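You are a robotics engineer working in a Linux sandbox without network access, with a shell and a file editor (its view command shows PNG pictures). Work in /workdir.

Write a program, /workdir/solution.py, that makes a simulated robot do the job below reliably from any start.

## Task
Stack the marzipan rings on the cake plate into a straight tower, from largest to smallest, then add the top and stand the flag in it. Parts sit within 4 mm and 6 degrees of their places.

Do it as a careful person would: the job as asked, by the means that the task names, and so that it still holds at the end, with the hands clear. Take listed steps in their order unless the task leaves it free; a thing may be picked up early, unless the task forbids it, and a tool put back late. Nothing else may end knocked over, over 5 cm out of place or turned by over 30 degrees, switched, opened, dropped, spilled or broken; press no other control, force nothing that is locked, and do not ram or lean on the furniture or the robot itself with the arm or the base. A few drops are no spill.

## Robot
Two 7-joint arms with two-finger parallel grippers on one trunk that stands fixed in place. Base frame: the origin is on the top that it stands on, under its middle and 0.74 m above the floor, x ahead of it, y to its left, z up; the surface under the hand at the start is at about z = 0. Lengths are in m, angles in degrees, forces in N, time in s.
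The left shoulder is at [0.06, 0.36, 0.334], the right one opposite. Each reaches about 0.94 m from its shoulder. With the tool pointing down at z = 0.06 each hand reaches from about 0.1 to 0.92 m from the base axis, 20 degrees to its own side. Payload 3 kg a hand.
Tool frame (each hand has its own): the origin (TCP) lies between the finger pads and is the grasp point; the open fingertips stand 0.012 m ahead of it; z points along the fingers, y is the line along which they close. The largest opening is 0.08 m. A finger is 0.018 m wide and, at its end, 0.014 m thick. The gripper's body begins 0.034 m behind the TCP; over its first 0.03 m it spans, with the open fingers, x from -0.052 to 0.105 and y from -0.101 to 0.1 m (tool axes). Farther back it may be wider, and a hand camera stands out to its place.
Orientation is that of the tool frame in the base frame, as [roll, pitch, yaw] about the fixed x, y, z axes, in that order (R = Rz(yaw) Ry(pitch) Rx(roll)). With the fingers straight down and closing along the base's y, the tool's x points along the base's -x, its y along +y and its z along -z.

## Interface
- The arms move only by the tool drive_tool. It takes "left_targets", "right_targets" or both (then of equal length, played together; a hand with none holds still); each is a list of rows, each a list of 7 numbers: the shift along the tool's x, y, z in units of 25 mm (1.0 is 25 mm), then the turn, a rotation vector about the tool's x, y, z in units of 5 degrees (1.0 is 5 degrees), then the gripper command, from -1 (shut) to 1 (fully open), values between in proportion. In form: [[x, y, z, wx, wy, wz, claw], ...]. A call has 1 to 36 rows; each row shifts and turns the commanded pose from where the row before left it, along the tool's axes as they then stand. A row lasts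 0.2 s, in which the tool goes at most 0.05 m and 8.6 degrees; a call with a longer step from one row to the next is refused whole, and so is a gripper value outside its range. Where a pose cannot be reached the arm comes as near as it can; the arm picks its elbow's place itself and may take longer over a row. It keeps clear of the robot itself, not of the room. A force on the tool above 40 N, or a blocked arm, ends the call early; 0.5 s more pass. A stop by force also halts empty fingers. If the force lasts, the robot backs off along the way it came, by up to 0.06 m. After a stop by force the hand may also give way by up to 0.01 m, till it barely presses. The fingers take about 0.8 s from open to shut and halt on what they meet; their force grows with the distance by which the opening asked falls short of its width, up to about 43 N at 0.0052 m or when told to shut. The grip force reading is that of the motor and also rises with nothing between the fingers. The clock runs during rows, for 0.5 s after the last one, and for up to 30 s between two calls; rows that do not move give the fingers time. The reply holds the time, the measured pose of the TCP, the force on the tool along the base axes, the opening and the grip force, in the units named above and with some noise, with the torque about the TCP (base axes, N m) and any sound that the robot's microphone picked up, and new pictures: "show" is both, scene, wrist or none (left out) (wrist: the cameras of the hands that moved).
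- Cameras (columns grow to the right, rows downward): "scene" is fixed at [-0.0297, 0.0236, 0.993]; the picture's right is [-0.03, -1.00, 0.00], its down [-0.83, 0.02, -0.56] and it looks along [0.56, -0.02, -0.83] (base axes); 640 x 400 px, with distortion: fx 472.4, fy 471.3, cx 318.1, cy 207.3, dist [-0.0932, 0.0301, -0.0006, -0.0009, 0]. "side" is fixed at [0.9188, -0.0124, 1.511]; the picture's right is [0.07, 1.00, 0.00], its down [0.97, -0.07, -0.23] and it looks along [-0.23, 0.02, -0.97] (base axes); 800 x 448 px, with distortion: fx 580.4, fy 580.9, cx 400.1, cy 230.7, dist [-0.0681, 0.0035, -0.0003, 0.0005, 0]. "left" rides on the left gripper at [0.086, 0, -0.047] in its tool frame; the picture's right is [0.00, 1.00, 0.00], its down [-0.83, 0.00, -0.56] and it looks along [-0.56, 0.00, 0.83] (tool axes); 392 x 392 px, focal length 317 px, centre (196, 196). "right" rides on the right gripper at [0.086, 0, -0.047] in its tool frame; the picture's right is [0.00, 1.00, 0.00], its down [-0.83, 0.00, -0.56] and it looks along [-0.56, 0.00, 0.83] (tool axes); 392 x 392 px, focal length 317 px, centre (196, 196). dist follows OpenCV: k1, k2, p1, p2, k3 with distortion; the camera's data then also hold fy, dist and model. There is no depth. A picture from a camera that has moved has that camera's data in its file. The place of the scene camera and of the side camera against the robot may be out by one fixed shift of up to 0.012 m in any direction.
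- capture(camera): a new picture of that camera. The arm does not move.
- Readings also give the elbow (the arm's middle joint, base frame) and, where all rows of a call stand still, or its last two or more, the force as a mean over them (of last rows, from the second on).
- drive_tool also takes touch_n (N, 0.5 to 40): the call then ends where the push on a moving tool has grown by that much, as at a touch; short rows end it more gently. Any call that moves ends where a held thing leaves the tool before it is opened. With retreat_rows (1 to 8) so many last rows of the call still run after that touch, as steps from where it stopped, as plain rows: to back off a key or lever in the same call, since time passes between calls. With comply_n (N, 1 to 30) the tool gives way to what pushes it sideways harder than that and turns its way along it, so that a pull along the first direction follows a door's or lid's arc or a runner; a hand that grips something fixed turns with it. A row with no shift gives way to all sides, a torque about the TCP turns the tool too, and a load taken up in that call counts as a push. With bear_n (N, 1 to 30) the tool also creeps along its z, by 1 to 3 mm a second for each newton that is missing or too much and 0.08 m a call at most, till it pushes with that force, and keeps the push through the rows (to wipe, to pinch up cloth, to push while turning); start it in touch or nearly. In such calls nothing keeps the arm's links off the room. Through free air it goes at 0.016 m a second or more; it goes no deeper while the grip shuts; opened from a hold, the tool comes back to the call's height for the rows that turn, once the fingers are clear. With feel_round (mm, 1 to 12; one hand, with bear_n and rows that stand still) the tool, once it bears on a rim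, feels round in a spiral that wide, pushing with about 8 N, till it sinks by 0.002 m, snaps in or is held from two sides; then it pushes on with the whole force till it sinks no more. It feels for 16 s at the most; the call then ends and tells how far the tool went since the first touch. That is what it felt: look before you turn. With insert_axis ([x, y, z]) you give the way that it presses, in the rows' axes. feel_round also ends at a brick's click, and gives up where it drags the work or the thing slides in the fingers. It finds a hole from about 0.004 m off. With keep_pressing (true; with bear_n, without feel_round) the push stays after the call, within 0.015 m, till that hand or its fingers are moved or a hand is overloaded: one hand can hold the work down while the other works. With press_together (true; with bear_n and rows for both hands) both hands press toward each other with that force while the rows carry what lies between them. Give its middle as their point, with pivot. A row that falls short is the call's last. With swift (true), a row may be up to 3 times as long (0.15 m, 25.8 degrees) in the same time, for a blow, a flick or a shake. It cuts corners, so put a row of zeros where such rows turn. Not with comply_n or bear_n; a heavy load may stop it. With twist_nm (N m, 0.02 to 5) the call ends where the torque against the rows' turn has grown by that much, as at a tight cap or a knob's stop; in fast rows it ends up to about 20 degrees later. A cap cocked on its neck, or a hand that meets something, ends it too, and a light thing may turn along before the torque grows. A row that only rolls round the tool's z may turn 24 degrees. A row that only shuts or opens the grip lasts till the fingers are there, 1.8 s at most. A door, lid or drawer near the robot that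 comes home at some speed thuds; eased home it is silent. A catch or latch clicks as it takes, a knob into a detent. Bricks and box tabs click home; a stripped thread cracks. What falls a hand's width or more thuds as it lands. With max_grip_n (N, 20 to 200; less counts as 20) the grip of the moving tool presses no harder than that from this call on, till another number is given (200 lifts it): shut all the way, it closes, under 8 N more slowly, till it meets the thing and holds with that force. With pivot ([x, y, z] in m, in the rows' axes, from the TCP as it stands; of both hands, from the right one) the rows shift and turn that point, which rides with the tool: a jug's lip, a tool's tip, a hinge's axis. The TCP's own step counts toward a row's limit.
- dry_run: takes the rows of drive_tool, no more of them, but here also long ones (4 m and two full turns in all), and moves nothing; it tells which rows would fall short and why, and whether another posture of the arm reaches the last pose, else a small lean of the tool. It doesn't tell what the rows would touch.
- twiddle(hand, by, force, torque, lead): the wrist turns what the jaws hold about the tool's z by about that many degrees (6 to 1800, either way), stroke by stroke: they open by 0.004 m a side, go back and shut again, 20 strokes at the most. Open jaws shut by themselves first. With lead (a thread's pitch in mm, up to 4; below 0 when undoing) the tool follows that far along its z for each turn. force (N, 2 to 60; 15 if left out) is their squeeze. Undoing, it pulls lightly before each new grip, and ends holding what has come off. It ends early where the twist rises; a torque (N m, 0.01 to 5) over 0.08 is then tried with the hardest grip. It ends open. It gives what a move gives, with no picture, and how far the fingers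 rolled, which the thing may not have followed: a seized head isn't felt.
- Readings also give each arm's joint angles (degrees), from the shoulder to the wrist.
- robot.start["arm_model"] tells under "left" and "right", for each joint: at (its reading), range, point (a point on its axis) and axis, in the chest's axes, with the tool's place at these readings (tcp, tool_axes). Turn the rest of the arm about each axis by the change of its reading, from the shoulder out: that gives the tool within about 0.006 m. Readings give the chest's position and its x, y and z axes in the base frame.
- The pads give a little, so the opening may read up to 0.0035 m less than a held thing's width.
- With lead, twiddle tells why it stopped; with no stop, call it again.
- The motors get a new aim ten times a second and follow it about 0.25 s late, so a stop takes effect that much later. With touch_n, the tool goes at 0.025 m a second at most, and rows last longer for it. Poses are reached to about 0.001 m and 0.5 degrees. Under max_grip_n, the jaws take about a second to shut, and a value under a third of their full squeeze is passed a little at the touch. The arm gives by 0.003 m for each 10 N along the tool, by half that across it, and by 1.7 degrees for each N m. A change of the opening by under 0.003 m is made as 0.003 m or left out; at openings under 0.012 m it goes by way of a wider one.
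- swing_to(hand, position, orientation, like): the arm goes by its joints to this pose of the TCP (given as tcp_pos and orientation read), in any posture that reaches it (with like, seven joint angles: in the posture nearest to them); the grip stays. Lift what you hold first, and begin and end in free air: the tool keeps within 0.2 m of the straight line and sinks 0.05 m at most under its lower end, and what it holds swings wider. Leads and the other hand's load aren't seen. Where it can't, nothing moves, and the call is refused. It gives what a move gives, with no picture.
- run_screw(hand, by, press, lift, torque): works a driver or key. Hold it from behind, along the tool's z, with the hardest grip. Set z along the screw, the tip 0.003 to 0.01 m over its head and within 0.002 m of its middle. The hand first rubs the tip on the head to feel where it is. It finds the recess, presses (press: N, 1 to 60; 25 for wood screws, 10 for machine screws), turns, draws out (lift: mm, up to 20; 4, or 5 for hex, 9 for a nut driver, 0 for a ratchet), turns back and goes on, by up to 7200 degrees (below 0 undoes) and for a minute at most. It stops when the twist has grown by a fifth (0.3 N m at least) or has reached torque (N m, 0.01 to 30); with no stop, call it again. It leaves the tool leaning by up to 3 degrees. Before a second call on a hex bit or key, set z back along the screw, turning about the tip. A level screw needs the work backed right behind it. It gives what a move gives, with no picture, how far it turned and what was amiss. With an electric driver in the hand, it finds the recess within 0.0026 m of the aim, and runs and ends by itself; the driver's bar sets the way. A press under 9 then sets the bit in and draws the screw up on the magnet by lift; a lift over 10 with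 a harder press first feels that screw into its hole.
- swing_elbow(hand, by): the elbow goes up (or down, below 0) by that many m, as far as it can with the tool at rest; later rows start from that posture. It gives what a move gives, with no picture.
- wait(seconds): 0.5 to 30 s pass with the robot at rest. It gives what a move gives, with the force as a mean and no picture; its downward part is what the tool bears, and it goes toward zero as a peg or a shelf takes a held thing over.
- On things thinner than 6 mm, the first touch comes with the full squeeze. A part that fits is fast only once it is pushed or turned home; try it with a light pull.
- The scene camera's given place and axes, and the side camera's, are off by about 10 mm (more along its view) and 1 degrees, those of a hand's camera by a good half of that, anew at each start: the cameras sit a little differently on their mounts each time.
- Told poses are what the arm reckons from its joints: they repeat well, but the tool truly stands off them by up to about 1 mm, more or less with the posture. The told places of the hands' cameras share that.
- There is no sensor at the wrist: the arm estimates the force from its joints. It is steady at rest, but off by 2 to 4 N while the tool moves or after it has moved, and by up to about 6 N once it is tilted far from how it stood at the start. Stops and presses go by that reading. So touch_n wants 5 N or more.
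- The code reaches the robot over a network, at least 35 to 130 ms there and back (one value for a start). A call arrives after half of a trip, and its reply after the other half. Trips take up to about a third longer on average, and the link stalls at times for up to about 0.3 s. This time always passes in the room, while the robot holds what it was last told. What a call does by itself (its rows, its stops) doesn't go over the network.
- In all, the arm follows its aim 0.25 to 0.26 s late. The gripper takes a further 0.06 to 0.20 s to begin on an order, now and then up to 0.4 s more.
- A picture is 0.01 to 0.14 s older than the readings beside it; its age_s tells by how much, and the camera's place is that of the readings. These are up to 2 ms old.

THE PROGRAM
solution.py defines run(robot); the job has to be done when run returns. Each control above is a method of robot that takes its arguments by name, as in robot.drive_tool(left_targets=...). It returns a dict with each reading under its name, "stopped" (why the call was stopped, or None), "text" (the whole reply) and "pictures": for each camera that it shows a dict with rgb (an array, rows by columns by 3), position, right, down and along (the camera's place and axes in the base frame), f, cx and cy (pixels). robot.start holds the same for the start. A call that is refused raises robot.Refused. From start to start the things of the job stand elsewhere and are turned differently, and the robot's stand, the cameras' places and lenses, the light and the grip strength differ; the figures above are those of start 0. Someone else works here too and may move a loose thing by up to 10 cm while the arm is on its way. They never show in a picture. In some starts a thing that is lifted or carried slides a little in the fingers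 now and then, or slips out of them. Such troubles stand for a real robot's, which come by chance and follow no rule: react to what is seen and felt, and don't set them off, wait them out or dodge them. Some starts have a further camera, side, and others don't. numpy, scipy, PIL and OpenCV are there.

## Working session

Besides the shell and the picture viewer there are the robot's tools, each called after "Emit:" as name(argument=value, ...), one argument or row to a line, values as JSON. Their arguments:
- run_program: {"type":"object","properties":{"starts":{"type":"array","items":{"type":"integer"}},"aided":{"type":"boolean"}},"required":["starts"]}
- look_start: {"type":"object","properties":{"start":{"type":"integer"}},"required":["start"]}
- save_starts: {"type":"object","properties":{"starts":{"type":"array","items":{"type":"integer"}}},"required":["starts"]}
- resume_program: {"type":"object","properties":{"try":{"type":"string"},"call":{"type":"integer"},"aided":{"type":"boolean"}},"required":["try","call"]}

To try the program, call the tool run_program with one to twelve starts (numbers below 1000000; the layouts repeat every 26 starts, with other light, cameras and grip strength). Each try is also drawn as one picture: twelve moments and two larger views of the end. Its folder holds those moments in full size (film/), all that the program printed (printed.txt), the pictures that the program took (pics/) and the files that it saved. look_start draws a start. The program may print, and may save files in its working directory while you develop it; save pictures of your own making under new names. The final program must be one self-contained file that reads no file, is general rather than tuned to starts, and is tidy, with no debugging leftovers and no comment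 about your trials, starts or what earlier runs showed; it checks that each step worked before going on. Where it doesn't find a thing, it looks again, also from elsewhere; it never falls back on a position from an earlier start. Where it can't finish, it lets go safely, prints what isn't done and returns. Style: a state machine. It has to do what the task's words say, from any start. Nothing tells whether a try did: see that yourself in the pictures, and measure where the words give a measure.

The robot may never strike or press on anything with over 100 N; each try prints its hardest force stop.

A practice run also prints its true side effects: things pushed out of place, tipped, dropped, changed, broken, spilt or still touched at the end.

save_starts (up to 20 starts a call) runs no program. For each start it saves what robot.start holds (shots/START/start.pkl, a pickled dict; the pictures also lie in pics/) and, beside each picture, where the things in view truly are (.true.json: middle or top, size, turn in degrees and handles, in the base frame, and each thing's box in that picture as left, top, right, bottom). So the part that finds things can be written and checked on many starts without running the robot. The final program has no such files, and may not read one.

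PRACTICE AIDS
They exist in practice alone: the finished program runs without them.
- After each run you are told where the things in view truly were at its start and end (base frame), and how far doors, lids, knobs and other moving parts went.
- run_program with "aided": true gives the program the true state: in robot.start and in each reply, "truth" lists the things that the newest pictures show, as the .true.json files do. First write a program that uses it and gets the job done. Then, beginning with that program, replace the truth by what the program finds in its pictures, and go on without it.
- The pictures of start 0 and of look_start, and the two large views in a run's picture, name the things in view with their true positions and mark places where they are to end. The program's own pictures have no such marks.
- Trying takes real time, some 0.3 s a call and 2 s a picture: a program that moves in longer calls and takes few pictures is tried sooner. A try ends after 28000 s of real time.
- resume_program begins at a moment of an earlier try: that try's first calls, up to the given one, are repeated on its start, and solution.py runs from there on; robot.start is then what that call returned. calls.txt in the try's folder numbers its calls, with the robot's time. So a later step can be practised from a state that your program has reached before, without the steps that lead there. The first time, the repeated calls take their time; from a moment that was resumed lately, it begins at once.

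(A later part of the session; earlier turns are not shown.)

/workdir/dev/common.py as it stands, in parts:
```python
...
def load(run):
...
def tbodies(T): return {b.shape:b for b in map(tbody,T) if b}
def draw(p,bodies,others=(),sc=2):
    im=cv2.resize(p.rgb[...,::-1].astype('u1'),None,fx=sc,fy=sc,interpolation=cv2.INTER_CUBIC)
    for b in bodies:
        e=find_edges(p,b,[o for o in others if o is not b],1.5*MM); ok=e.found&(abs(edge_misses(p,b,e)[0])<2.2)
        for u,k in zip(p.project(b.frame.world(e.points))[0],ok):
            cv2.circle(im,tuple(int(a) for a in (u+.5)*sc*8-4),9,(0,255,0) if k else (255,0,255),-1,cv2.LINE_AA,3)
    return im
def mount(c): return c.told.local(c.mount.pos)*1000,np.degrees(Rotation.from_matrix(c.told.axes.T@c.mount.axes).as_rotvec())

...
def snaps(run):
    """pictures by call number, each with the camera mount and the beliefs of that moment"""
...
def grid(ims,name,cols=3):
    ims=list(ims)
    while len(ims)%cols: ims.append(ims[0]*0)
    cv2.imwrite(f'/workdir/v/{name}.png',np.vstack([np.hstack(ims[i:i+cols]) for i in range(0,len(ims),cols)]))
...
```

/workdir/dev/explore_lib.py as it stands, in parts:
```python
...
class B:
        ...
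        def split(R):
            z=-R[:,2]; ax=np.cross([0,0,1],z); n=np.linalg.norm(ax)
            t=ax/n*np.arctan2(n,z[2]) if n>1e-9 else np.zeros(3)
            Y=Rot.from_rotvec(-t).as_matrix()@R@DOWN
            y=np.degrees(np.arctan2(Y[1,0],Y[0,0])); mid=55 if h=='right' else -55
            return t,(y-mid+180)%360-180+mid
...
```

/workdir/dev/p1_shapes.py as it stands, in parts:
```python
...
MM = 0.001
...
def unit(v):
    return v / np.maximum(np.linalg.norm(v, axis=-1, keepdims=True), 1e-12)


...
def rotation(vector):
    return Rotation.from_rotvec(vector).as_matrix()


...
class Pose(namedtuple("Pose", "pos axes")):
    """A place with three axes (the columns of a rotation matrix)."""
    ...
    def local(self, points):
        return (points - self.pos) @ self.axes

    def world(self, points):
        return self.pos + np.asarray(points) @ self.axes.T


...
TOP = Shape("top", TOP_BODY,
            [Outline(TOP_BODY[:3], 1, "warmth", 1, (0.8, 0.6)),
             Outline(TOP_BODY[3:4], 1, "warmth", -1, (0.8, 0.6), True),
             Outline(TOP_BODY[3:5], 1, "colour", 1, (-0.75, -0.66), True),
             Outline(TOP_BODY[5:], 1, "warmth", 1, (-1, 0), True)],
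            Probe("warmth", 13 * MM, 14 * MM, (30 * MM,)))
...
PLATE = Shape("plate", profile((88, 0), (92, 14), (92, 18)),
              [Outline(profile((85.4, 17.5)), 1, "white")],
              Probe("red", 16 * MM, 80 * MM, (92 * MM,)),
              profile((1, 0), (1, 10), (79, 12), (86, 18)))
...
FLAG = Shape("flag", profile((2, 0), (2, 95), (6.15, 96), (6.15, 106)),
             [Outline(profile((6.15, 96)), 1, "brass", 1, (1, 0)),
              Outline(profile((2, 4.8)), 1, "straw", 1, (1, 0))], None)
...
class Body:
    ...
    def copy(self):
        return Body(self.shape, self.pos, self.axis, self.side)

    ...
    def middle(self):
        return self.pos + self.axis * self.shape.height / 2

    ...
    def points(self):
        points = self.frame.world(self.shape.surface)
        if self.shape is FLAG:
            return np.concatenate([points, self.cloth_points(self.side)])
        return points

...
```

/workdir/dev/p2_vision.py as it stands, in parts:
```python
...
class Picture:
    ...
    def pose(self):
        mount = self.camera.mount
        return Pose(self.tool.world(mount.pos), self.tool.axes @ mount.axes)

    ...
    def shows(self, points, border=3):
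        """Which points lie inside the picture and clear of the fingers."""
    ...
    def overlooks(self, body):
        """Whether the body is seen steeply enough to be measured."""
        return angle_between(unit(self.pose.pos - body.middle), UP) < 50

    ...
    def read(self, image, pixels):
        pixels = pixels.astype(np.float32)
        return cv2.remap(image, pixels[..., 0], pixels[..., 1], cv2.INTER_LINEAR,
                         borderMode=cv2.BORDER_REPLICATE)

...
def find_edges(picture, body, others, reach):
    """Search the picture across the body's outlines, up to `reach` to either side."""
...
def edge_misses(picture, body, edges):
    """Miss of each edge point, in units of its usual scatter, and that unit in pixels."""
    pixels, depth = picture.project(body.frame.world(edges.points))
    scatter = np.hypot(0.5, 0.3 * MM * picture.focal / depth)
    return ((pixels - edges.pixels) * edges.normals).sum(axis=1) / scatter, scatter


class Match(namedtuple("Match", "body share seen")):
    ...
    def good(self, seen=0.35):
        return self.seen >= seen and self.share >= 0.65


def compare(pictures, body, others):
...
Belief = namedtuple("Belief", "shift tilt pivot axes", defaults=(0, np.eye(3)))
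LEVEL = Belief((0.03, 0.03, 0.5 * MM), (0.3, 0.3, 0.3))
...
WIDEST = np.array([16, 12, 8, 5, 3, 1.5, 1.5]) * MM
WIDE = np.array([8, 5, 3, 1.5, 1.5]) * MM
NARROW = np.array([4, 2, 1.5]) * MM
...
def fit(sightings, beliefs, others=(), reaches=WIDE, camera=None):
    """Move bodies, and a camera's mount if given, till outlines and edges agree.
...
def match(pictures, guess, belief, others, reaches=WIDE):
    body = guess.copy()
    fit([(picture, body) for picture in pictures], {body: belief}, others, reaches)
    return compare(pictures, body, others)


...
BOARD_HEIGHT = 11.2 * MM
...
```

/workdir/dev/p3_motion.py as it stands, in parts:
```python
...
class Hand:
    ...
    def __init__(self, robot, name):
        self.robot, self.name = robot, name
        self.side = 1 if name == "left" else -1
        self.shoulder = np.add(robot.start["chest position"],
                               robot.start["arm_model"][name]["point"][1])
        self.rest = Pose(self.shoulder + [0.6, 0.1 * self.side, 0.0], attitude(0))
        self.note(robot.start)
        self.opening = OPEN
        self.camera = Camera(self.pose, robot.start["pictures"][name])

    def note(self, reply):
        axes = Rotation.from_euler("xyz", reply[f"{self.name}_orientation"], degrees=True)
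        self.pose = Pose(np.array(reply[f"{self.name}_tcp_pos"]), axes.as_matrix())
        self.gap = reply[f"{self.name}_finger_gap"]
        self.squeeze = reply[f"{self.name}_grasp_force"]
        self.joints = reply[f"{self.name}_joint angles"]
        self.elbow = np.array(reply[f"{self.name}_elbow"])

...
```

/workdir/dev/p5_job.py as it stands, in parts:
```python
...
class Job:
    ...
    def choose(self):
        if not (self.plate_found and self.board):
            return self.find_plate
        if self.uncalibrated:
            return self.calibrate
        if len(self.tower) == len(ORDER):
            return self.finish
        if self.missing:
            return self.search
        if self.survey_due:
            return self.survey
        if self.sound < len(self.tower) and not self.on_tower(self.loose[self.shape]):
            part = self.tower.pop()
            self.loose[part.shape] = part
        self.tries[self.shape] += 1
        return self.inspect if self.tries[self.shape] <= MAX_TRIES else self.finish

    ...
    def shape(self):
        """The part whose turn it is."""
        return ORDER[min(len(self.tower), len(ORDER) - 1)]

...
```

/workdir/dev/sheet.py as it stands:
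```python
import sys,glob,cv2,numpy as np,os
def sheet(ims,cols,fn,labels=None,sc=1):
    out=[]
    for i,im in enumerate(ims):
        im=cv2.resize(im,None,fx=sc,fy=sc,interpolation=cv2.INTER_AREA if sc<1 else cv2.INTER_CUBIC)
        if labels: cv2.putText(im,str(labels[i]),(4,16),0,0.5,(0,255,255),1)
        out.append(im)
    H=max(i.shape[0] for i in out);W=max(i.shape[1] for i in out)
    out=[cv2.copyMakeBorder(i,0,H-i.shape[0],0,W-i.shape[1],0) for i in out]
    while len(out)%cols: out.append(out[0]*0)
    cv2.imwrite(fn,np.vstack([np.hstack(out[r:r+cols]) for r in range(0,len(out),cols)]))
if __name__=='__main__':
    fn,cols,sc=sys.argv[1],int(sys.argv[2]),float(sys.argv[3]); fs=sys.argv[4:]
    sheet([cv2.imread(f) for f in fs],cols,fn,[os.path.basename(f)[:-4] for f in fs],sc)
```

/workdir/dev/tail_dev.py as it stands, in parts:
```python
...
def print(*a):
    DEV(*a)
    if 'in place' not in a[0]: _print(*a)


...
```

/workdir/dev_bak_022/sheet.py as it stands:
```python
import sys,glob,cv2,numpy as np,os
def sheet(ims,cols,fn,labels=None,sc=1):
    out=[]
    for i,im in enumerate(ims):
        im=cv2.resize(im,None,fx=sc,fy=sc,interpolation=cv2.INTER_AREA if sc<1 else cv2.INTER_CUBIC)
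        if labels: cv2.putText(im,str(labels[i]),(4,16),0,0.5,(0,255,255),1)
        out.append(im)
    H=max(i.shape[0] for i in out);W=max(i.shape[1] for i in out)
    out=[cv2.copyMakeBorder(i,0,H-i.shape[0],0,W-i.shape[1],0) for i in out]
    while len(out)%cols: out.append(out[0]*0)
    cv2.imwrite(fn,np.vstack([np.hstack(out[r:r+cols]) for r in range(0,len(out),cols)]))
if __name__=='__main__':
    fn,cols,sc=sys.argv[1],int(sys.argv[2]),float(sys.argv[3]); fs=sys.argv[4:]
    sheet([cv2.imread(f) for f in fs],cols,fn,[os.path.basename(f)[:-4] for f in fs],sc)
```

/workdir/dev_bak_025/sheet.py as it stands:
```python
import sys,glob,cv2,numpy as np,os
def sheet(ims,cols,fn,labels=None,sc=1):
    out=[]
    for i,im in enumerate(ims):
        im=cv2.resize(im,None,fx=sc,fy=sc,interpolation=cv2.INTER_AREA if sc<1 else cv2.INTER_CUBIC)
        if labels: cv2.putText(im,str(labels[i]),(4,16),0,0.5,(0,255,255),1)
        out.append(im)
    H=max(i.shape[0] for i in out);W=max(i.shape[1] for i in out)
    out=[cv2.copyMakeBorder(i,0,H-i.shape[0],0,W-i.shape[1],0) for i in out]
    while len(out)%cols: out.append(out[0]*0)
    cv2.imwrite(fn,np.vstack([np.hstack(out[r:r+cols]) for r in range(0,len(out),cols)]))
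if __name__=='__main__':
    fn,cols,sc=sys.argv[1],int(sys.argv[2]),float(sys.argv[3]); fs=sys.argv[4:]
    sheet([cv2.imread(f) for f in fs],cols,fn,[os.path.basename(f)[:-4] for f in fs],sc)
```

```bash
cd /workdir && cat > /tmp/cal.py <<'E'
import sys; sys.path.insert(0,'/workdir/dev')
exec(open('/workdir/dev/common.py').read())
run,h=sys.argv[1:3]
S=snaps(run); st,log=pickle.load(open(f'/workdir/runs/{run}/log.pkl','rb'))
C=[p for p in S.values() if p.hand==h and p.tag.startswith('calibrate')]
last=C[-1]; ims=[]
T=tbodies(st['truth'])
for p in C:
    p.camera.mount=last.camera.mount
    B=list(last.after.values())
    ims.append(cv2.resize(draw(p,B,[b for b in B if b.shape is not PLATE],2),(660,660),interpolation=cv2.INTER_AREA))
    print([(b.shape.name[:3],np.round(compare([p],b,[o for o in B if o is not b and o.shape is not PLATE])[1:],2)) for b in B if p.shows(b.middle[None])[0]])
for s,b in last.after.items():
    if s in T: print(s.name,(b.pos-T[s].pos)*1000,round(b.tilt,1),T[s].ttilt)
print(mount(last.camera))
grid(ims,'cal',3)
E
python3 /tmp/cal.py 026_start75 left
```

```text
[('pla', array([1.  , 0.92])), ('fla', array([1.  , 0.94])), ('fla', array([0.69, 0.51])), ('95 ', array([0.9, 1. ])), ('135', array([0.92, 1.  ])), ('75 ', array([0.91, 1.  ])), ('115', array([0.89, 1.  ])), ('top', array([0.82, 1.  ])), ('55 ', array([0.89, 1.  ]))]
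[('pla', array([0.94, 0.7 ])), ('fla', array([0.4 , 0.88])), ('fla', array([0.46, 0.66])), ('135', array([0.96, 0.91])), ('75 ', array([0.53, 0.87])), ('top', array([0.33, 1.  ])), ('55 ', array([0.88, 1.  ]))]
[('pla', array([0.92, 1.  ])), ('fla', array([0.43, 0.88])), ('top', array([0.33, 1.  ]))]
[('pla', array([1., 1.])), ('fla', array([0.97, 0.94])), ('135', array([0.91, 1.  ])), ('75 ', array([0.89, 0.97])), ('top', array([0.85, 0.8 ])), ('55 ', array([0.94, 1.  ]))]
[('pla', array([0.74, 1.  ])), ('fla', array([0.52, 0.91])), ('fla', array([0.75, 0.06])), ('135', array([0.88, 0.55])), ('top', array([0.86, 0.55])), ('55 ', array([0.84, 0.71]))]
plate [-1.02  3.76  0.4 ] 1.0 0
flag [0.25 0.83 0.07] 0.0 1
95 mm ring [ 1.97  3.34 -0.17] 0.1 0
135 mm ring [ 0.95  3.24 -0.79] 0.4 0
75 mm ring [ 1.74  2.53 -0.47] 0.1 0
115 mm ring [ 1.08  4.7  -5.62] 9.6 11
top [0.3  1.91 0.9 ] 0.0 0
55 mm ring [ 1.76  2.25 -1.05] 0.1 0
(array([ 6.68, -0.19,  7.45]), array([-0.14, -1.16, -0.05]))
```

View /workdir/v/cal.png

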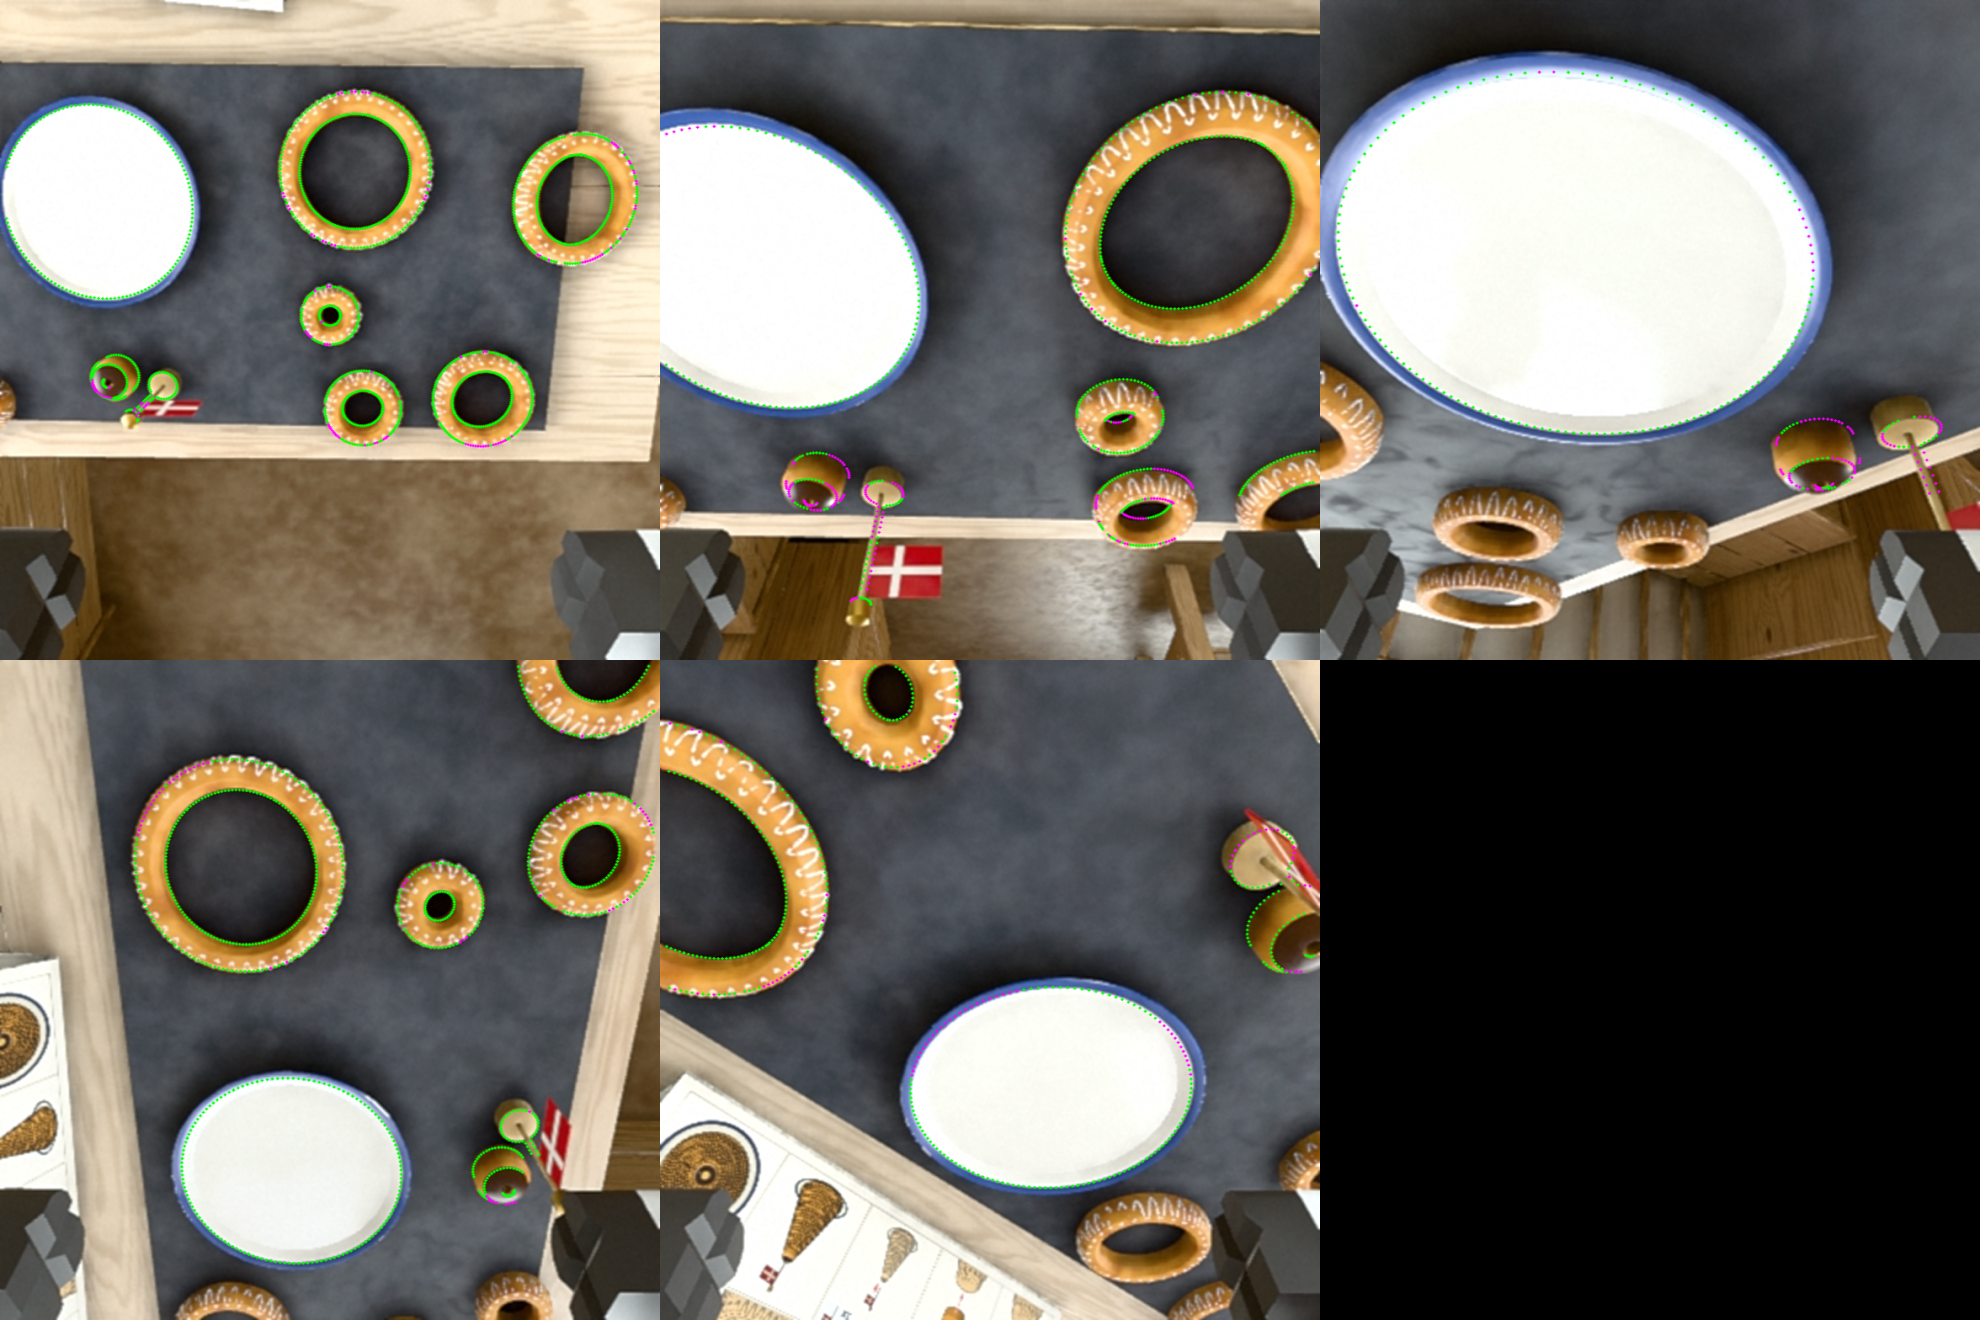

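```bash
cd /workdir && cat > /tmp/cal2.py <<'E'
import sys; sys.path.insert(0,'/workdir/dev')
exec(open('/workdir/dev/common.py').read())
run,h=sys.argv[1:3]
S=snaps(run); st,log=pickle.load(open(f'/workdir/runs/{run}/log.pkl','rb'))
C=[p for p in S.values() if p.hand==h and p.tag.startswith('calibrate')]
cam=C[-1].camera; print('run mount',mount(cam))
for p in C: p.camera=cam
T=tbodies(st['truth'])
for t,r in log[:12]:
    for k,v in tbodies(r.get('truth') or []).items(): T.setdefault(k,v)
B=[b for s,b in T.items() if b.ttilt==0 and s is not FLAG]
for b in B: b.pos[2]=BOARD_HEIGHT
scr=[b for b in T.values() if b.shape is not PLATE]
sight=[(p,b) for p in C for b in B if p.overlooks(b) and compare([p],b,[o for o in scr if o is not b]).seen>.4]
FIX=Belief((.3*MM,.3*MM,.1*MM),(.05,)*3)
fit(sight,{b:FIX for _,b in sight},scr,WIDEST,cam)
print('true mount',mount(cam))
for p in C:
    print(np.round(p.tool.pos,3),[(b.shape.name[:3],np.round((match([p],b,Belief((.01,.01,.05*MM),(.05,)*3),[o for o in scr if o is not b],NARROW).body.pos-b.pos)[:2]*1000,1),round(compare([p],b,[o for o in scr if o is not b]).share,2)) for q,b in sight if q is p])
    b=T[PLATE]; e=find_edges(p,b,[],3*MM); m,sc=edge_misses(p,b,e); print('    plate median miss px',np.median((m*sc)[e.found]).round(2), 'mm',(np.median((m*sc)[e.found])*np.linalg.norm(p.pose.pos-b.pos)/p.focal*1000).round(2))
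import copy
B2={b:b.copy() for b in B}
fit(sight,{b:LEVEL for _,b in sight},scr,NARROW,cam); print('free from there',mount(cam), (T[PLATE].pos-B2[T[PLATE]].pos)*1000, T[PLATE].tilt)
fit(sight,{b:LEVEL for _,b in sight},scr,NARROW,cam); print('free from there',mount(cam), (T[PLATE].pos-B2[T[PLATE]].pos)*1000, T[PLATE].tilt)
E
python3 /tmp/cal2.py 026_start75 left; python3 /tmp/cal2.py 026_start75 right; python3 /tmp/cal2.py 026_start71 left
```

```text
run mount (array([ 6.68, -0.19,  7.45]), array([-0.14, -1.16, -0.05]))
true mount (array([8.09, 1.56, 9.06]), array([ 0.1 , -1.48, -0.21]))
[0.53 0.25 0.45] [('pla', array([-0.1,  1.1]), np.float64(0.85)), ('135', array([0.2, 0. ]), np.float64(0.92)), ('95 ', array([0.5, 1. ]), np.float64(0.89)), ('75 ', array([1. , 0.6]), np.float64(0.88)), ('55 ', array([-0.1,  1. ]), np.float64(0.91)), ('top', array([1.1, 0.3]), np.float64(0.81))]
    plate median miss px -0.42 mm -0.74
[0.4  0.16 0.24] [('pla', array([-0.3,  2.2]), np.float64(0.64)), ('135', array([0.8, 0. ]), np.float64(0.9)), ('55 ', array([ 0.8, -0.1]), np.float64(0.87))]
    plate median miss px -0.61 mm -0.64
[0.44 0.09 0.15] [('pla', array([ 0.2, -0.2]), np.float64(0.87))]
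    plate median miss px -0.46 mm -0.31
[0.49 0.24 0.31] [('pla', array([-1.6,  3.8]), np.float64(0.31)), ('135', array([-0.8,  1.6]), np.float64(0.62)), ('75 ', array([-0.2,  1. ]), np.float64(0.8)), ('55 ', array([-0.6,  2. ]), np.float64(0.5)), ('top', array([-2. ,  4.1]), np.float64(0.26))]
    plate median miss px 1.09 mm 1.56
[0.55 0.18 0.22] [('pla', array([-0.8,  1.9]), np.float64(0.55)), ('135', array([-0.2,  0.1]), np.float64(0.95)), ('55 ', array([ 0.5, -0.1]), np.float64(0.96)), ('top', array([-0.9,  1.2]), np.float64(0.45))]
    plate median miss px 0.1 mm 0.11
free from there (array([6.67, 0.42, 7.25]), array([-0.09, -1.16, -0.05])) [-0.83  2.49  0.58] 0.7338058364940381
free from there (array([6.83, 0.49, 7.01]), array([-0.08, -1.18, -0.04])) [-0.87  2.48  0.75] 0.997806346496388
run mount (array([ 2.21,  7.36, -9.11]), array([ 0.26, -0.11,  0.  ]))
true mount (array([ 2.07,  6.94, -9.12]), array([ 0.21, -0.11, -0.  ]))
[ 0.53 -0.17  0.45] [('pla', array([-0.1,  0.1]), np.float64(1.0)), ('145', array([-0.2, -0.1]), np.float64(0.96)), ('125', array([-0.3, -0. ]), np.float64(0.91)), ('105', array([-0.2, -0.1]), np.float64(0.99)), ('85 ', array([-0.,  0.]), np.float64(0.98)), ('65 ', array([-0.3, -0. ]), np.float64(0.93)), ('top', array([-0.2,  0. ]), np.float64(0.74))]
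    plate median miss px -0.02 mm -0.03
[ 0.4  -0.12  0.24] [('pla', array([-0.1, -0.2]), np.float64(1.0)), ('105', array([-0.1, -0.1]), np.float64(0.99)), ('85 ', array([ 0.1, -0.3]), np.float64(0.99))]
    plate median miss px -0.05 mm -0.06
[ 0.44 -0.01  0.15] [('pla', array([-0.3, -0.1]), np.float64(1.0))]
    plate median miss px -0.05 mm -0.03
[ 0.49 -0.17  0.31] [('pla', array([0.1, 0.3]), np.float64(1.0)), ('145', array([0.1, 0.1]), np.float64(0.94)), ('125', array([-0.2,  0.2]), np.float64(0.94)), ('105', array([-0.1,  0.3]), np.float64(0.95)), ('85 ', array([-0.1,  0.4]), np.float64(0.96)), ('65 ', array([-0.2,  0.2]), np.float64(0.92)), ('top', array([-0.2,  0.2]), np.float64(0.92))]
    plate median miss px 0.02 mm 0.03
[ 0.55 -0.1   0.22] [('pla', array([0.1, 0.3]), np.float64(1.0)), ('105', array([-0.,  0.]), np.float64(0.98)), ('85 ', array([-0.,  0.]), np.float64(0.98)), ('65 ', array([ 0. , -0.1]), np.float64(0.9)), ('top', array([-0.2,  0.1]), np.float64(0.93))]
    plate median miss px -0.09 mm -0.11
free from there (array([ 2.27,  7.2 , -9.06]), array([ 0.25, -0.12,  0.  ])) [-0.19  0.15 -0.02] 0.041198848054735504
free from there (array([ 2.25,  7.19, -9.03]), array([ 0.25, -0.11,  0.01])) [-0.18  0.15 -0.04] 0.053372670948408196
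run mount (array([ -3.02,   1.31, -10.33]), array([ 0.25, -0.44,  0.07]))
true mount (array([ -2.69,   1.91, -10.72]), array([ 0.32, -0.49, -0.1 ]))
[0.53 0.23 0.45] [('pla', array([-0.,  0.]), np.float64(1.0)), ('135', array([ 0.2, -0.4]), np.float64(0.91)), ('115', array([ 0.2, -0.1]), np.float64(0.86)), ('95 ', array([ 0.5, -0.2]), np.float64(0.94)), ('75 ', array([ 0.6, -0.1]), np.float64(0.86)), ('55 ', array([ 0.2, -0.3]), np.float64(0.91)), ('top', array([0.3, 0.2]), np.float64(0.74))]
    plate median miss px -0.24 mm -0.43
[0.41 0.14 0.24] [('pla', array([0.4, 0.5]), np.float64(0.92)), ('135', array([0. , 0.1]), np.float64(0.94))]
    plate median miss px -0.33 mm -0.36
[0.46 0.07 0.15] [('pla', array([-0.4,  0.9]), np.float64(0.87))]
    plate median miss px -0.16 mm -0.12
[0.51 0.23 0.31] [('pla', array([0. , 0.8]), np.float64(0.91)), ('135', array([ 0.1, -0.2]), np.float64(0.97)), ('95 ', array([0.4, 0.3]), np.float64(0.91)), ('75 ', array([0.8, 0.1]), np.float64(0.84)), ('55 ', array([0.6, 0.2]), np.float64(0.91)), ('top', array([1. , 0.7]), np.float64(0.83))]
    plate median miss px -0.09 mm -0.14
[0.56 0.16 0.22] [('pla', array([0.1, 0.4]), np.float64(1.0)), ('135', array([-0.1,  0.3]), np.float64(0.93))]
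    plate median miss px 0.01 mm 0.01
free from there (array([ -2.96,   1.56, -10.57]), array([ 0.27, -0.45,  0.07])) [-0.24  0.71  0.02] 0.2711331226063723
free from there (array([ -3.01,   1.45, -10.5 ]), array([ 0.26, -0.44,  0.07])) [-0.25  0.71 -0.1 ] 0.34790404422929827
```

```bash
cd /workdir && cat > /tmp/cal3.py <<'E'
import sys; sys.path.insert(0,'/workdir/dev')
exec(open('/workdir/dev/common.py').read())
run,h=sys.argv[1:3]
S=snaps(run); st,log=pickle.load(open(f'/workdir/runs/{run}/log.pkl','rb'))
C=[p for p in S.values() if p.hand==h and p.tag.startswith('calibrate')]
cam=C[-1].camera; print('run mount',mount(cam), 'f',C[0].focal)
for p in C: p.camera=cam
T=tbodies(st['truth'])
for t,r in log[:12]:
    for k,v in tbodies(r.get('truth') or []).items(): T.setdefault(k,v)
B=[b for s,b in T.items() if b.ttilt==0 and s is not FLAG and s is not TOP]
for b in B: b.pos[2]=BOARD_HEIGHT
scr=[b for b in T.values() if b.shape is not PLATE]
M=[]
for i,p in enumerate(C):
    for b in B:
        o=[o for o in scr if o is not b]
        if not p.overlooks(b): continue
        m=match([p],b,Belief((.01,.01,.003),(1,)*3),o,WIDE)
        if m.good():
            e=find_edges(p,m.body,o,1.5*MM); ok=e.found&(abs(edge_misses(p,m.body,e)[0])<2.2)
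            M.append((i,p,b,e.points[ok]+b.pos,e.normals[ok],e.pixels[ok]))
def res(x,per=False):
    out=[]
    for i,p,b,pts,n,px in M:
        tool=Pose(p.tool.pos+x[9:12]*MM,rotation(np.radians(x[12:15]))@p.tool.axes)
        if len(x)>20: tool=Pose(tool.pos,rotation(np.radians(x[20+3*i:23+3*i]))@tool.axes)
        mt=Pose(cam.told.world(x[:3]*MM),cam.told.axes@rotation(np.radians(x[3:6])))
        pose=Pose(tool.world(mt.pos),tool.axes@mt.axes); l=pose.local(pts); u=l[:,:2]/l[:,2:]
        u=u*(1+x[8]*.01*(u**2).sum(1,keepdims=True))
        q=p.centre+x[15:17]+p.focal*(1+x[6]*.01)*u
        out.append(((q-px)*n).sum(1)-x[7]*(b.shape is PLATE))
    return out if per else np.concatenate(out)
base=[0,1,2,3,4,5,7]
for name,idx in dict(mount=[],focal=[6],k1=[8],shift=[9,10,11],rot=[12,13,14],both=[9,10,11,12,13,14],centre=[15,16],perview=list(range(20,35))).items():
    idx=base+idx
    def f(y):
        x=np.zeros(35); x[idx]=y; return np.r_[res(x),y*.02]
    r=least_squares(f,np.zeros(len(idx)))
    print(name,'rms',np.sqrt(np.mean(r.fun**2)).round(3),r.x)
E
python3 /tmp/cal3.py 026_start75 left; python3 /tmp/cal3.py 026_start71 left;python3 /tmp/cal3.py 026_start75 right; grep "calibrate" runs/026_start75/dev.txt | cut -c1-250
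```

```text
run mount (array([ 6.68, -0.19,  7.45]), array([-0.14, -1.16, -0.05])) f 317.0
mount rms 1.578 [ 7.55  2.73  9.72  0.14 -1.45 -0.49 -0.61]
focal rms 1.55 [ 7.29  2.11 12.77  0.05 -1.44 -0.48 -0.61 -1.07]
k1 rms 1.534 [ 7.4   2.2  12.06  0.05 -1.44 -0.49 -0.63 -2.88]
shift rms 0.846 [ 6.59  1.67  8.31  0.11 -1.16 -0.44 -0.49 -0.23 -2.69 -0.17]
rot rms 0.653 [ 2.58  2.19  9.36  0.21 -0.7   0.68 -0.56 -0.57  0.07  1.02]
both rms 0.609 [ 2.11  2.77  7.63  0.18 -0.67  0.75 -0.5   1.54 -0.55 -1.49 -0.45  0.34  1.1 ]
centre rms 1.538 [ 7.79  3.24  8.56 -0.78 -1.26 -0.46 -0.81  1.4   5.87]
perview rms 0.546 [ 0.76  3.19  8.98  0.49 -0.09 -0.35 -0.49 -0.89 -0.15 -0.27 -0.48  0.01 -0.12 -0.36 -0.35  0.32 -0.82  0.29 -0.12 -0.6  -0.04 -0.1 ]
run mount (array([ -3.02,   1.31, -10.33]), array([ 0.25, -0.44,  0.07])) f 317.0
mount rms 0.695 [ -3.71   2.95 -10.7    0.46  -0.4   -0.12  -0.26]
focal rms 0.677 [-3.66  2.53 -8.72  0.41 -0.41 -0.12 -0.26 -0.61]
k1 rms 0.695 [ -3.72   2.98 -10.8    0.47  -0.4   -0.12  -0.26   0.12]
shift rms 0.588 [-3.25 -2.24 -6.58  0.   -0.41 -0.04 -0.4  -0.62 -0.4   4.82]
rot rms 0.621 [ -4.02   2.45 -10.6    0.37  -0.34   0.11  -0.28  -0.04   0.11   0.18]
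both rms 0.568 [-3.34 -1.91 -7.79 -0.03 -0.45  0.12 -0.33  0.34 -0.97  3.73  0.12  0.17  0.17]
centre rms 0.643 [ -3.8    3.47 -11.55  -0.06  -0.66  -0.13  -0.49  -1.73   3.56]
perview rms 0.55 [-1.83 -0.66 -9.86 -0.99 -0.98  0.18 -0.49  0.45  1.36  0.39  0.27  1.33  0.36  0.52  0.5  -0.03  1.2  -0.25  0.45  0.54 -0.99  0.47]
run mount (array([ 2.21,  7.36, -9.11]), array([ 0.26, -0.11,  0.  ])) f 317.0
mount rms 0.552 [ 1.55  6.83 -8.77  0.18 -0.09  0.01 -0.  ]
focal rms 0.547 [ 1.53  6.6  -7.9   0.15 -0.09  0.01 -0.   -0.28]
k1 rms 0.542 [ 1.51  6.56 -8.06  0.14 -0.09  0.02 -0.01 -0.91]
shift rms 0.413 [ 2.19  7.21 -8.69  0.26 -0.12  0.03  0.06  0.77 -0.26  0.13]
rot rms 0.424 [ 1.62  7.72 -8.77  0.34 -0.04  0.07  0.1  -0.05 -0.14  0.  ]
both rms 0.411 [ 2.03  7.24 -8.7   0.27 -0.09  0.03  0.08  0.62 -0.1   0.15 -0.03 -0.03 -0.02]
centre rms 0.542 [ 1.49  6.71 -8.53  0.34 -0.28  0.    0.1  -1.19 -1.01]
perview rms 0.403 [ 1.55  4.11 -7.48 -1.77  0.19 -0.08  0.1  -0.3   1.96 -0.18 -0.9   1.75 -0.29 -1.6   1.35 -1.22 -2.13 -0.38 -0.23 -1.4  -1.76 -0.24]
   [3] t=8.6 cpu=0.8 calibrate/look/travel 145 mm ring l 9 p=[0.5287, 0.2521, 0.4505] o=[-179.9, -21.8, -180.0] F=[0.2, -2.3, 0.8] gap=0.0799 0.0 q=[6, 0, 5, 99, 4, 103, 11] 
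   [4] t=11.0 cpu=0.0 calibrate/look/travel 145 mm ring l 9 p=[0.3999, 0.1612, 0.2365] o=[179.8, 0.0, -179.9] F=[-0.4, 0.6, -0.2] gap=0.0799 0.1 q=[14, -19, 17, 154, 7, 45, 25] 
   [5] t=13.8 cpu=0.0 calibrate/look/travel 145 mm ring l 11 p=[0.4425, 0.0914, 0.1499] o=[-179.9, 12.2, 134.8] F=[0.7, 0.7, -0.1] gap=0.0799 0.0 q=[20, 3, 16, 152, 6, 14, -16] 
   [6] t=17.0 cpu=0.1 calibrate/look/travel 145 mm ring l 13 p=[0.4942, 0.2439, 0.3104] o=[-179.8, -15.2, 90.0] F=[-0.6, 0.1, 0.7] gap=0.0799 0.0 q=[13, -12, 6, 135, -14, 63, -63] 
   [7] t=20.0 cpu=0.0 calibrate/look/travel 145 mm ring l 12 p=[0.5505, 0.1791, 0.2196] o=[179.9, 0.2, 44.9] F=[0.2, 0.6, -0.2] gap=0.0799 0.0 q=[16, 4, 5, 131, 0, 45, -115] 
   [8] t=37.6 cpu=12.6 calibrate/look/use/travel 145 mm ring l 22 p=[0.6601, 0.4601, 0.3346] o=[-179.9, 0.1, 179.8] F=[-0.8, 0.1, -1.4] gap=0.0799 0.0 q=[3, 10, -13, 105, 3, 65, -12] 
   [9] t=40.4 cpu=0.0 calibrate/look/travel 145 mm ring r 11 p=[0.5269, -0.1705, 0.4526] o=[179.8, -21.9, -179.9] F=[-0.2, 2.4, -2.6] gap=0.0799 0.0 q=[-2, 4, 21, 94, 6, 103, 20] 
   [10] t=42.9 cpu=0.1 calibrate/look/travel 145 mm ring r 9 p=[0.4029, -0.1148, 0.2378] o=[-179.9, -0.2, -159.9] F=[0.2, -0.2, -1.1] gap=0.0799 0.1 q=[5, -16, 31, 149, 11, 46, 7] 
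   [11] t=45.0 cpu=0.0 calibrate/look/travel 145 mm ring r 8 p=[0.4406, -0.012, 0.1511] o=[180.0, 12.0, -135.2] F=[-0.1, 1.5, -1.7] gap=0.0799 0.0 q=[9, 11, 31, 142, -15, 17, 8] 
   [12] t=48.2 cpu=0.1 calibrate/look/travel 145 mm ring r 13 p=[0.4913, -0.1667, 0.3125] o=[-179.8, -15.0, -89.8] F=[1.1, 1.9, 0.3] gap=0.0799 0.1 q=[0, -9, 28, 130, -10, 65, -58] 
   [13] t=51.0 cpu=0.0 calibrate/look/travel 145 mm ring r 11 p=[0.5516, -0.1, 0.2215] o=[179.7, -0.1, -45.3] F=[-1.6, -0.5, -2.2] gap=0.0799 0.0 q=[1, 11, 28, 124, -7, 47, -102] 
```

```bash
cd /workdir && cat > /tmp/cal4.py <<'E'
import sys; sys.path.insert(0,'/workdir/dev')
exec(open('/workdir/dev/common.py').read())
def joint_axes(st,h,q):
    m=st['arm_model'][h]; Rr=np.eye(3); t=np.zeros(3); out=[]
    for a0,pt,ax,qq in zip(m['at'],m['point'],m['axis'],q):
        p=Rr@pt+t; w=Rr@unit(np.array(ax,float)); out.append((w,p+st['chest position']))
        S=rotation(w*np.radians(qq-a0)); Rr=S@Rr; t=S@(t-p)+p
    return out
def gather(run,h):
    S=snaps(run); st,log=pickle.load(open(f'/workdir/runs/{run}/log.pkl','rb'))
    T0=tbodies(st['truth'])
    for t,r in log[:12]:
        for k,v in tbodies(r.get('truth') or []).items(): T0.setdefault(k,v)
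    M=[]; cam=[p for p in S.values() if p.hand==h][-1].camera
    for n,p in S.items():
        if p.hand!=h or p.tag.split('/')[0] not in('calibrate','inspect','verify','survey','search','find_plate') or p.load: continue
        p.camera=cam; p.J=joint_axes(st,h,log[n-1][1][h+'_joint angles']); p.n=n
        T=tbodies(p.truth or []); scr=[b for b in p.after.values() if b.shape is not PLATE]
        for s,b in T.items():
            if s in(FLAG,TOP) or b.ttilt or s not in T0 or np.abs(b.pos-T0[s].pos).max()>1e-4: continue
            b=T0[s]; b.pos[2]=BOARD_HEIGHT; o=[o for o in scr if o.shape is not s]
            if not p.overlooks(b): continue
            m=match([p],b,Belief((.01,.01,.003),(1,)*3),o,WIDE)
            if m.good():
                e=find_edges(p,m.body,o,1.5*MM); ok=e.found&(abs(edge_misses(p,m.body,e)[0])<2.2)
                M.append((p,b,e.points[ok][::3],e.normals[ok][::3],e.pixels[ok][::3]))
    return cam,M
def tool_with(p,x):
    w=sum(np.radians(d)*a for d,(a,_) in zip(x[10:17],p.J))+np.radians(x[7:10])
    v=sum(np.radians(d)*np.cross(a,p.tool.pos-c) for d,(a,c) in zip(x[10:17],p.J))+x[17:20]*MM
    return Pose(p.tool.pos+v,rotation(w)@p.tool.axes)
if __name__=='__main__':
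  for a in sys.argv[1:]:
    run,h=a.split(':'); cam,M=gather(run,h); B=list({b for _,b,*_ in M})
    print(a,len(M),'run mount',mount(cam))
    def res(x):
        out=[]; mt=Pose(cam.told.world(x[:3]*MM),cam.told.axes@rotation(np.radians(x[3:6]))); P={}
        for p,b,pts,n,px in M:
            if p not in P: t=tool_with(p,x); P[p]=Pose(t.world(mt.pos),t.axes@mt.axes)
            i=20+2*B.index(b); l=P[p].local(pts+b.pos+np.r_[x[i:i+2],0]*MM)
            q=p.centre+p.focal*l[:,:2]/l[:,2:]
            out.append((((q-px)*n).sum(1)-x[6]*(b.shape is PLATE))/np.hypot(.5,.3*MM*p.focal/l[:,2]))
        return np.concatenate(out)
    N=20+2*len(B); sp=np.r_[[10]*3,[1]*3,1,[.5]*3,[.5]*6,.01,[1]*3,[.3]*(N-20)]
    for name,idx in dict(mount=[],rot=[7,8,9,17,18,19],joints=list(range(10,17))).items():
        idx=list(range(7))+idx+list(range(20,N))
        def f(y):
            x=np.zeros(N); x[idx]=y; return np.r_[res(x)/2,y/sp[idx]]
        r=least_squares(f,np.zeros(len(idx))); x=np.zeros(N); x[idx]=r.x
        print(' ',name,'rms',np.sqrt(np.mean(res(x)**2)).round(3),r.x[:len(idx)-N+20])
    P={p for p,*_ in M}; E=np.array([np.r_[(tool_with(p,x).pos-p.tool.pos)*1000,np.degrees(Rotation.from_matrix(tool_with(p,x).axes@p.tool.axes.T).as_rotvec())] for p in P])
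    print('  tool err mean',E.mean(0),'sd',E.std(0))
E
time python3 /tmp/cal4.py 026_start75:left 026_start75:right 026_start71:left 026_start71:right 026_start67:left 026_start67:right
```

```text
026_start75:left 8 run mount (array([ 6.68, -0.19,  7.45]), array([-0.14, -1.16, -0.05]))
  mount rms 0.753 [ 1.32  1.74  8.54  0.45 -0.8  -0.18 -0.04]
  rot rms 0.753 [ 1.14  1.64  8.52  0.37 -0.64 -0.14 -0.04 -0.17  0.08 -0.    0.03  0.01 -0.08]
  joints rms 0.753 [ 1.54  1.46  7.01  0.25 -0.74 -0.09 -0.04 -0.06  0.15  0.    0.04  0.14 -0.07 -0.  ]
  tool err mean [ 0.44 -0.24 -1.64 -0.08  0.2   0.07] sd [0. 0. 0. 0. 0. 0.]
026_start75:right 6 run mount (array([ 2.21,  7.36, -9.11]), array([ 0.26, -0.11,  0.  ]))
  mount rms 0.642 [ 5.26  5.89 -9.6   0.02 -0.45 -0.03  0.15]
  rot rms 0.641 [ 5.08  5.78 -9.49 -0.02 -0.35 -0.03  0.16 -0.1   0.04 -0.02  0.04  0.05  0.11]
  joints rms 0.641 [ 5.02  5.94 -8.31  0.16 -0.44  0.03  0.16  0.03 -0.09  0.02 -0.09 -0.04  0.05  0.  ]
  tool err mean [-0.19  0.28  1.4  -0.02 -0.15  0.06] sd [0. 0. 0. 0. 0. 0.]
026_start71:left 6 run mount (array([ -3.02,   1.31, -10.33]), array([ 0.25, -0.44,  0.07]))
  mount rms 0.711 [ -1.95   3.99 -10.28   0.6   -0.56  -0.14  -0.14]
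  rot rms 0.711 [ -2.06   3.76 -10.07   0.46  -0.45  -0.11  -0.14  -0.11   0.15   0.01   0.02  -0.02   0.11]
  joints rms 0.711 [-1.57  4.26 -8.54  0.58 -0.34 -0.12 -0.14 -0.02 -0.08  0.05 -0.09  0.19  0.06 -0.  ]
  tool err mean [-0.68 -0.7   1.62 -0.22  0.02 -0.02] sd [0. 0. 0. 0. 0. 0.]
026_start71:right 5 run mount (array([ -3.79,   1.65, -11.47]), array([ 0.15,  0.28, -0.35]))
  mount rms 0.755 [ -2.04   1.58 -11.45   0.18   0.15  -0.25  -0.01]
  rot rms 0.755 [ -1.92   1.54 -11.29   0.13   0.12  -0.2   -0.01   0.02   0.06   0.06  -0.01  -0.02   0.11]
  joints rms 0.755 [-2.33  1.7  -9.8   0.26  0.1  -0.21 -0.01  0.02 -0.13  0.02 -0.08  0.03  0.1  -0.  ]
  tool err mean [-0.5   0.37  1.68  0.05 -0.11  0.05] sd [0. 0. 0. 0. 0. 0.]
026_start67:left 7 run mount (array([3.05, 1.2 , 4.17]), array([ 0.06, -0.39,  0.08]))
  mount rms 0.694 [ 0.95  2.    4.4   0.3  -0.29 -0.03 -0.17]
  rot rms 0.694 [ 0.87  1.92  4.39  0.24 -0.23 -0.03 -0.17 -0.06  0.06 -0.01  0.03  0.01 -0.04]
  joints rms 0.694 [ 0.9   1.79  3.35  0.17 -0.3   0.02 -0.17 -0.04  0.1  -0.01  0.03  0.06 -0.02 -0.  ]
  tool err mean [ 0.31  0.11 -1.1  -0.    0.13  0.05] sd [0. 0. 0. 0. 0. 0.]
026_start67:right 6 run mount (array([-3.93,  5.32, -5.37]), array([ 0.02,  0.28, -0.46]))
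  mount rms 0.782 [-3.78  4.4  -6.14 -0.05  0.23 -0.41  0.08]
  rot rms 0.782 [-3.61  4.34 -6.07 -0.07  0.18 -0.33  0.08  0.04  0.01  0.1   0.03 -0.04  0.07]
  joints rms 0.782 [-3.92  4.36 -4.95  0.07  0.19 -0.4   0.08  0.01 -0.08  0.02 -0.09 -0.    0.03 -0.  ]
  tool err mean [-0.08  0.21  1.31  0.04 -0.13  0.03] sd [0. 0. 0. 0. 0. 0.]
real	0m5.486s
user	0m6.603s
sys	0m0.542s
```

```bash
cd /workdir && sed -i 's/np.abs(b.pos-T0\[s\].pos).max()>1e-4/np.abs(b.pos-T0[s].pos)[:2].max()>1e-4 or b.pos[2]>.014/' /tmp/cal4.py && time python3 /tmp/cal4.py 026_start75:left 026_start75:right 026_start71:left 026_start71:right 026_start67:left 026_start67:right
```

```text
026_start75:left 95 run mount (array([ 6.68, -0.19,  7.45]), array([-0.14, -1.16, -0.05]))
  mount rms 1.583 [ 6.6   0.58  9.22 -0.01 -1.13 -0.27 -0.09]
  rot rms 1.03 [ 3.22  0.86  9.32 -0.01 -0.66  0.27 -0.11 -0.57  0.39  0.59  0.64  0.74 -0.4 ]
  joints rms 0.73 [ 2.71  1.5   9.07  0.07 -0.5   0.02 -0.11  0.1   0.15 -0.17 -0.14  0.51  0.04  0.  ]
  tool err mean [ 0.32 -0.51 -0.37 -0.27  0.24  0.4 ] sd [0.2  0.46 0.16 0.06 0.09 0.08]
026_start75:right 41 run mount (array([ 2.21,  7.36, -9.11]), array([ 0.26, -0.11,  0.  ]))
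  mount rms 0.728 [ 1.39  6.66 -8.86  0.16 -0.03  0.03  0.  ]
  rot rms 0.7 [ 1.48  5.78 -7.68  0.12 -0.05  0.13 -0.01  0.   -0.04  0.1   0.46 -0.27  1.35]
  joints rms 0.683 [ 1.75  6.01 -8.34  0.11 -0.06  0.04 -0.04 -0.08 -0.04  0.04 -0.08 -0.01  0.06  0.  ]
  tool err mean [ 0.6  -0.2   0.74  0.   -0.06 -0.04] sd [0.18 0.17 0.11 0.01 0.   0.01]
026_start71:left 41 run mount (array([ -3.02,   1.31, -10.33]), array([ 0.25, -0.44,  0.07]))
  mount rms 0.805 [ -2.23   1.77 -10.3    0.31  -0.54  -0.16  -0.07]
  rot rms 0.74 [-2.39 -0.04 -9.65  0.1  -0.53 -0.15 -0.08  0.09  0.18 -0.01  0.31 -0.54  1.07]
  joints rms 0.756 [ -2.28   1.39 -10.54   0.22  -0.53  -0.17  -0.06   0.07   0.09  -0.04  -0.1    0.     0.13   0.  ]
  tool err mean [ 0.01 -0.3  -0.23  0.04  0.1  -0.04] sd [0.12 0.13 0.1  0.03 0.02 0.01]
026_start71:right 35 run mount (array([ -3.79,   1.65, -11.47]), array([ 0.15,  0.28, -0.35]))
  mount rms 0.771 [ -4.24   1.77 -11.3    0.13   0.35  -0.27  -0.13]
  rot rms 0.717 [ -3.7    0.5  -10.11   0.05   0.27  -0.3   -0.16   0.07   0.06  -0.03   0.13   0.02   1.51]
  joints rms 0.731 [ -3.83   0.88 -10.94   0.03   0.29  -0.3   -0.14  -0.04  -0.01   0.05  -0.09   0.04   0.12  -0.  ]
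  tool err mean [ 0.14  0.29  0.55  0.03  0.03 -0.01] sd [0.18 0.09 0.09 0.02 0.01 0.02]
026_start67:left 44 run mount (array([3.05, 1.2 , 4.17]), array([ 0.06, -0.39,  0.08]))
  mount rms 0.859 [ 2.86  1.41  4.53  0.12 -0.41  0.   -0.18]
  rot rms 0.807 [ 2.55  1.06  4.97  0.09 -0.34  0.04 -0.18 -0.07  0.05  0.06 -0.78 -0.47  0.45]
  joints rms 0.822 [ 2.6   1.39  4.5   0.1  -0.36 -0.01 -0.16  0.03 -0.03  0.03  0.07  0.05  0.01  0.  ]
  tool err mean [-0.58 -0.45 -0.2  -0.03  0.05 -0.02] sd [0.12 0.15 0.06 0.02 0.01 0.02]
026_start67:right 33 run mount (array([-3.93,  5.32, -5.37]), array([ 0.02,  0.28, -0.46]))
  mount rms 0.771 [-4.    5.03 -4.93 -0.01  0.28 -0.39  0.2 ]
  rot rms 0.745 [-4.37  4.   -4.36 -0.12  0.36 -0.44  0.2  -0.12  0.05 -0.06 -0.02  0.24  0.83]
  joints rms 0.756 [-4.04  4.24 -4.56 -0.12  0.3  -0.39  0.16 -0.08 -0.04  0.08 -0.03 -0.02  0.1  -0.  ]
  tool err mean [-0.01 -0.11  0.5  -0.02  0.02  0.  ] sd [0.11 0.05 0.11 0.02 0.01 0.01]
real	0m36.331s
user	0m46.231s
sys	0m0.535s
```

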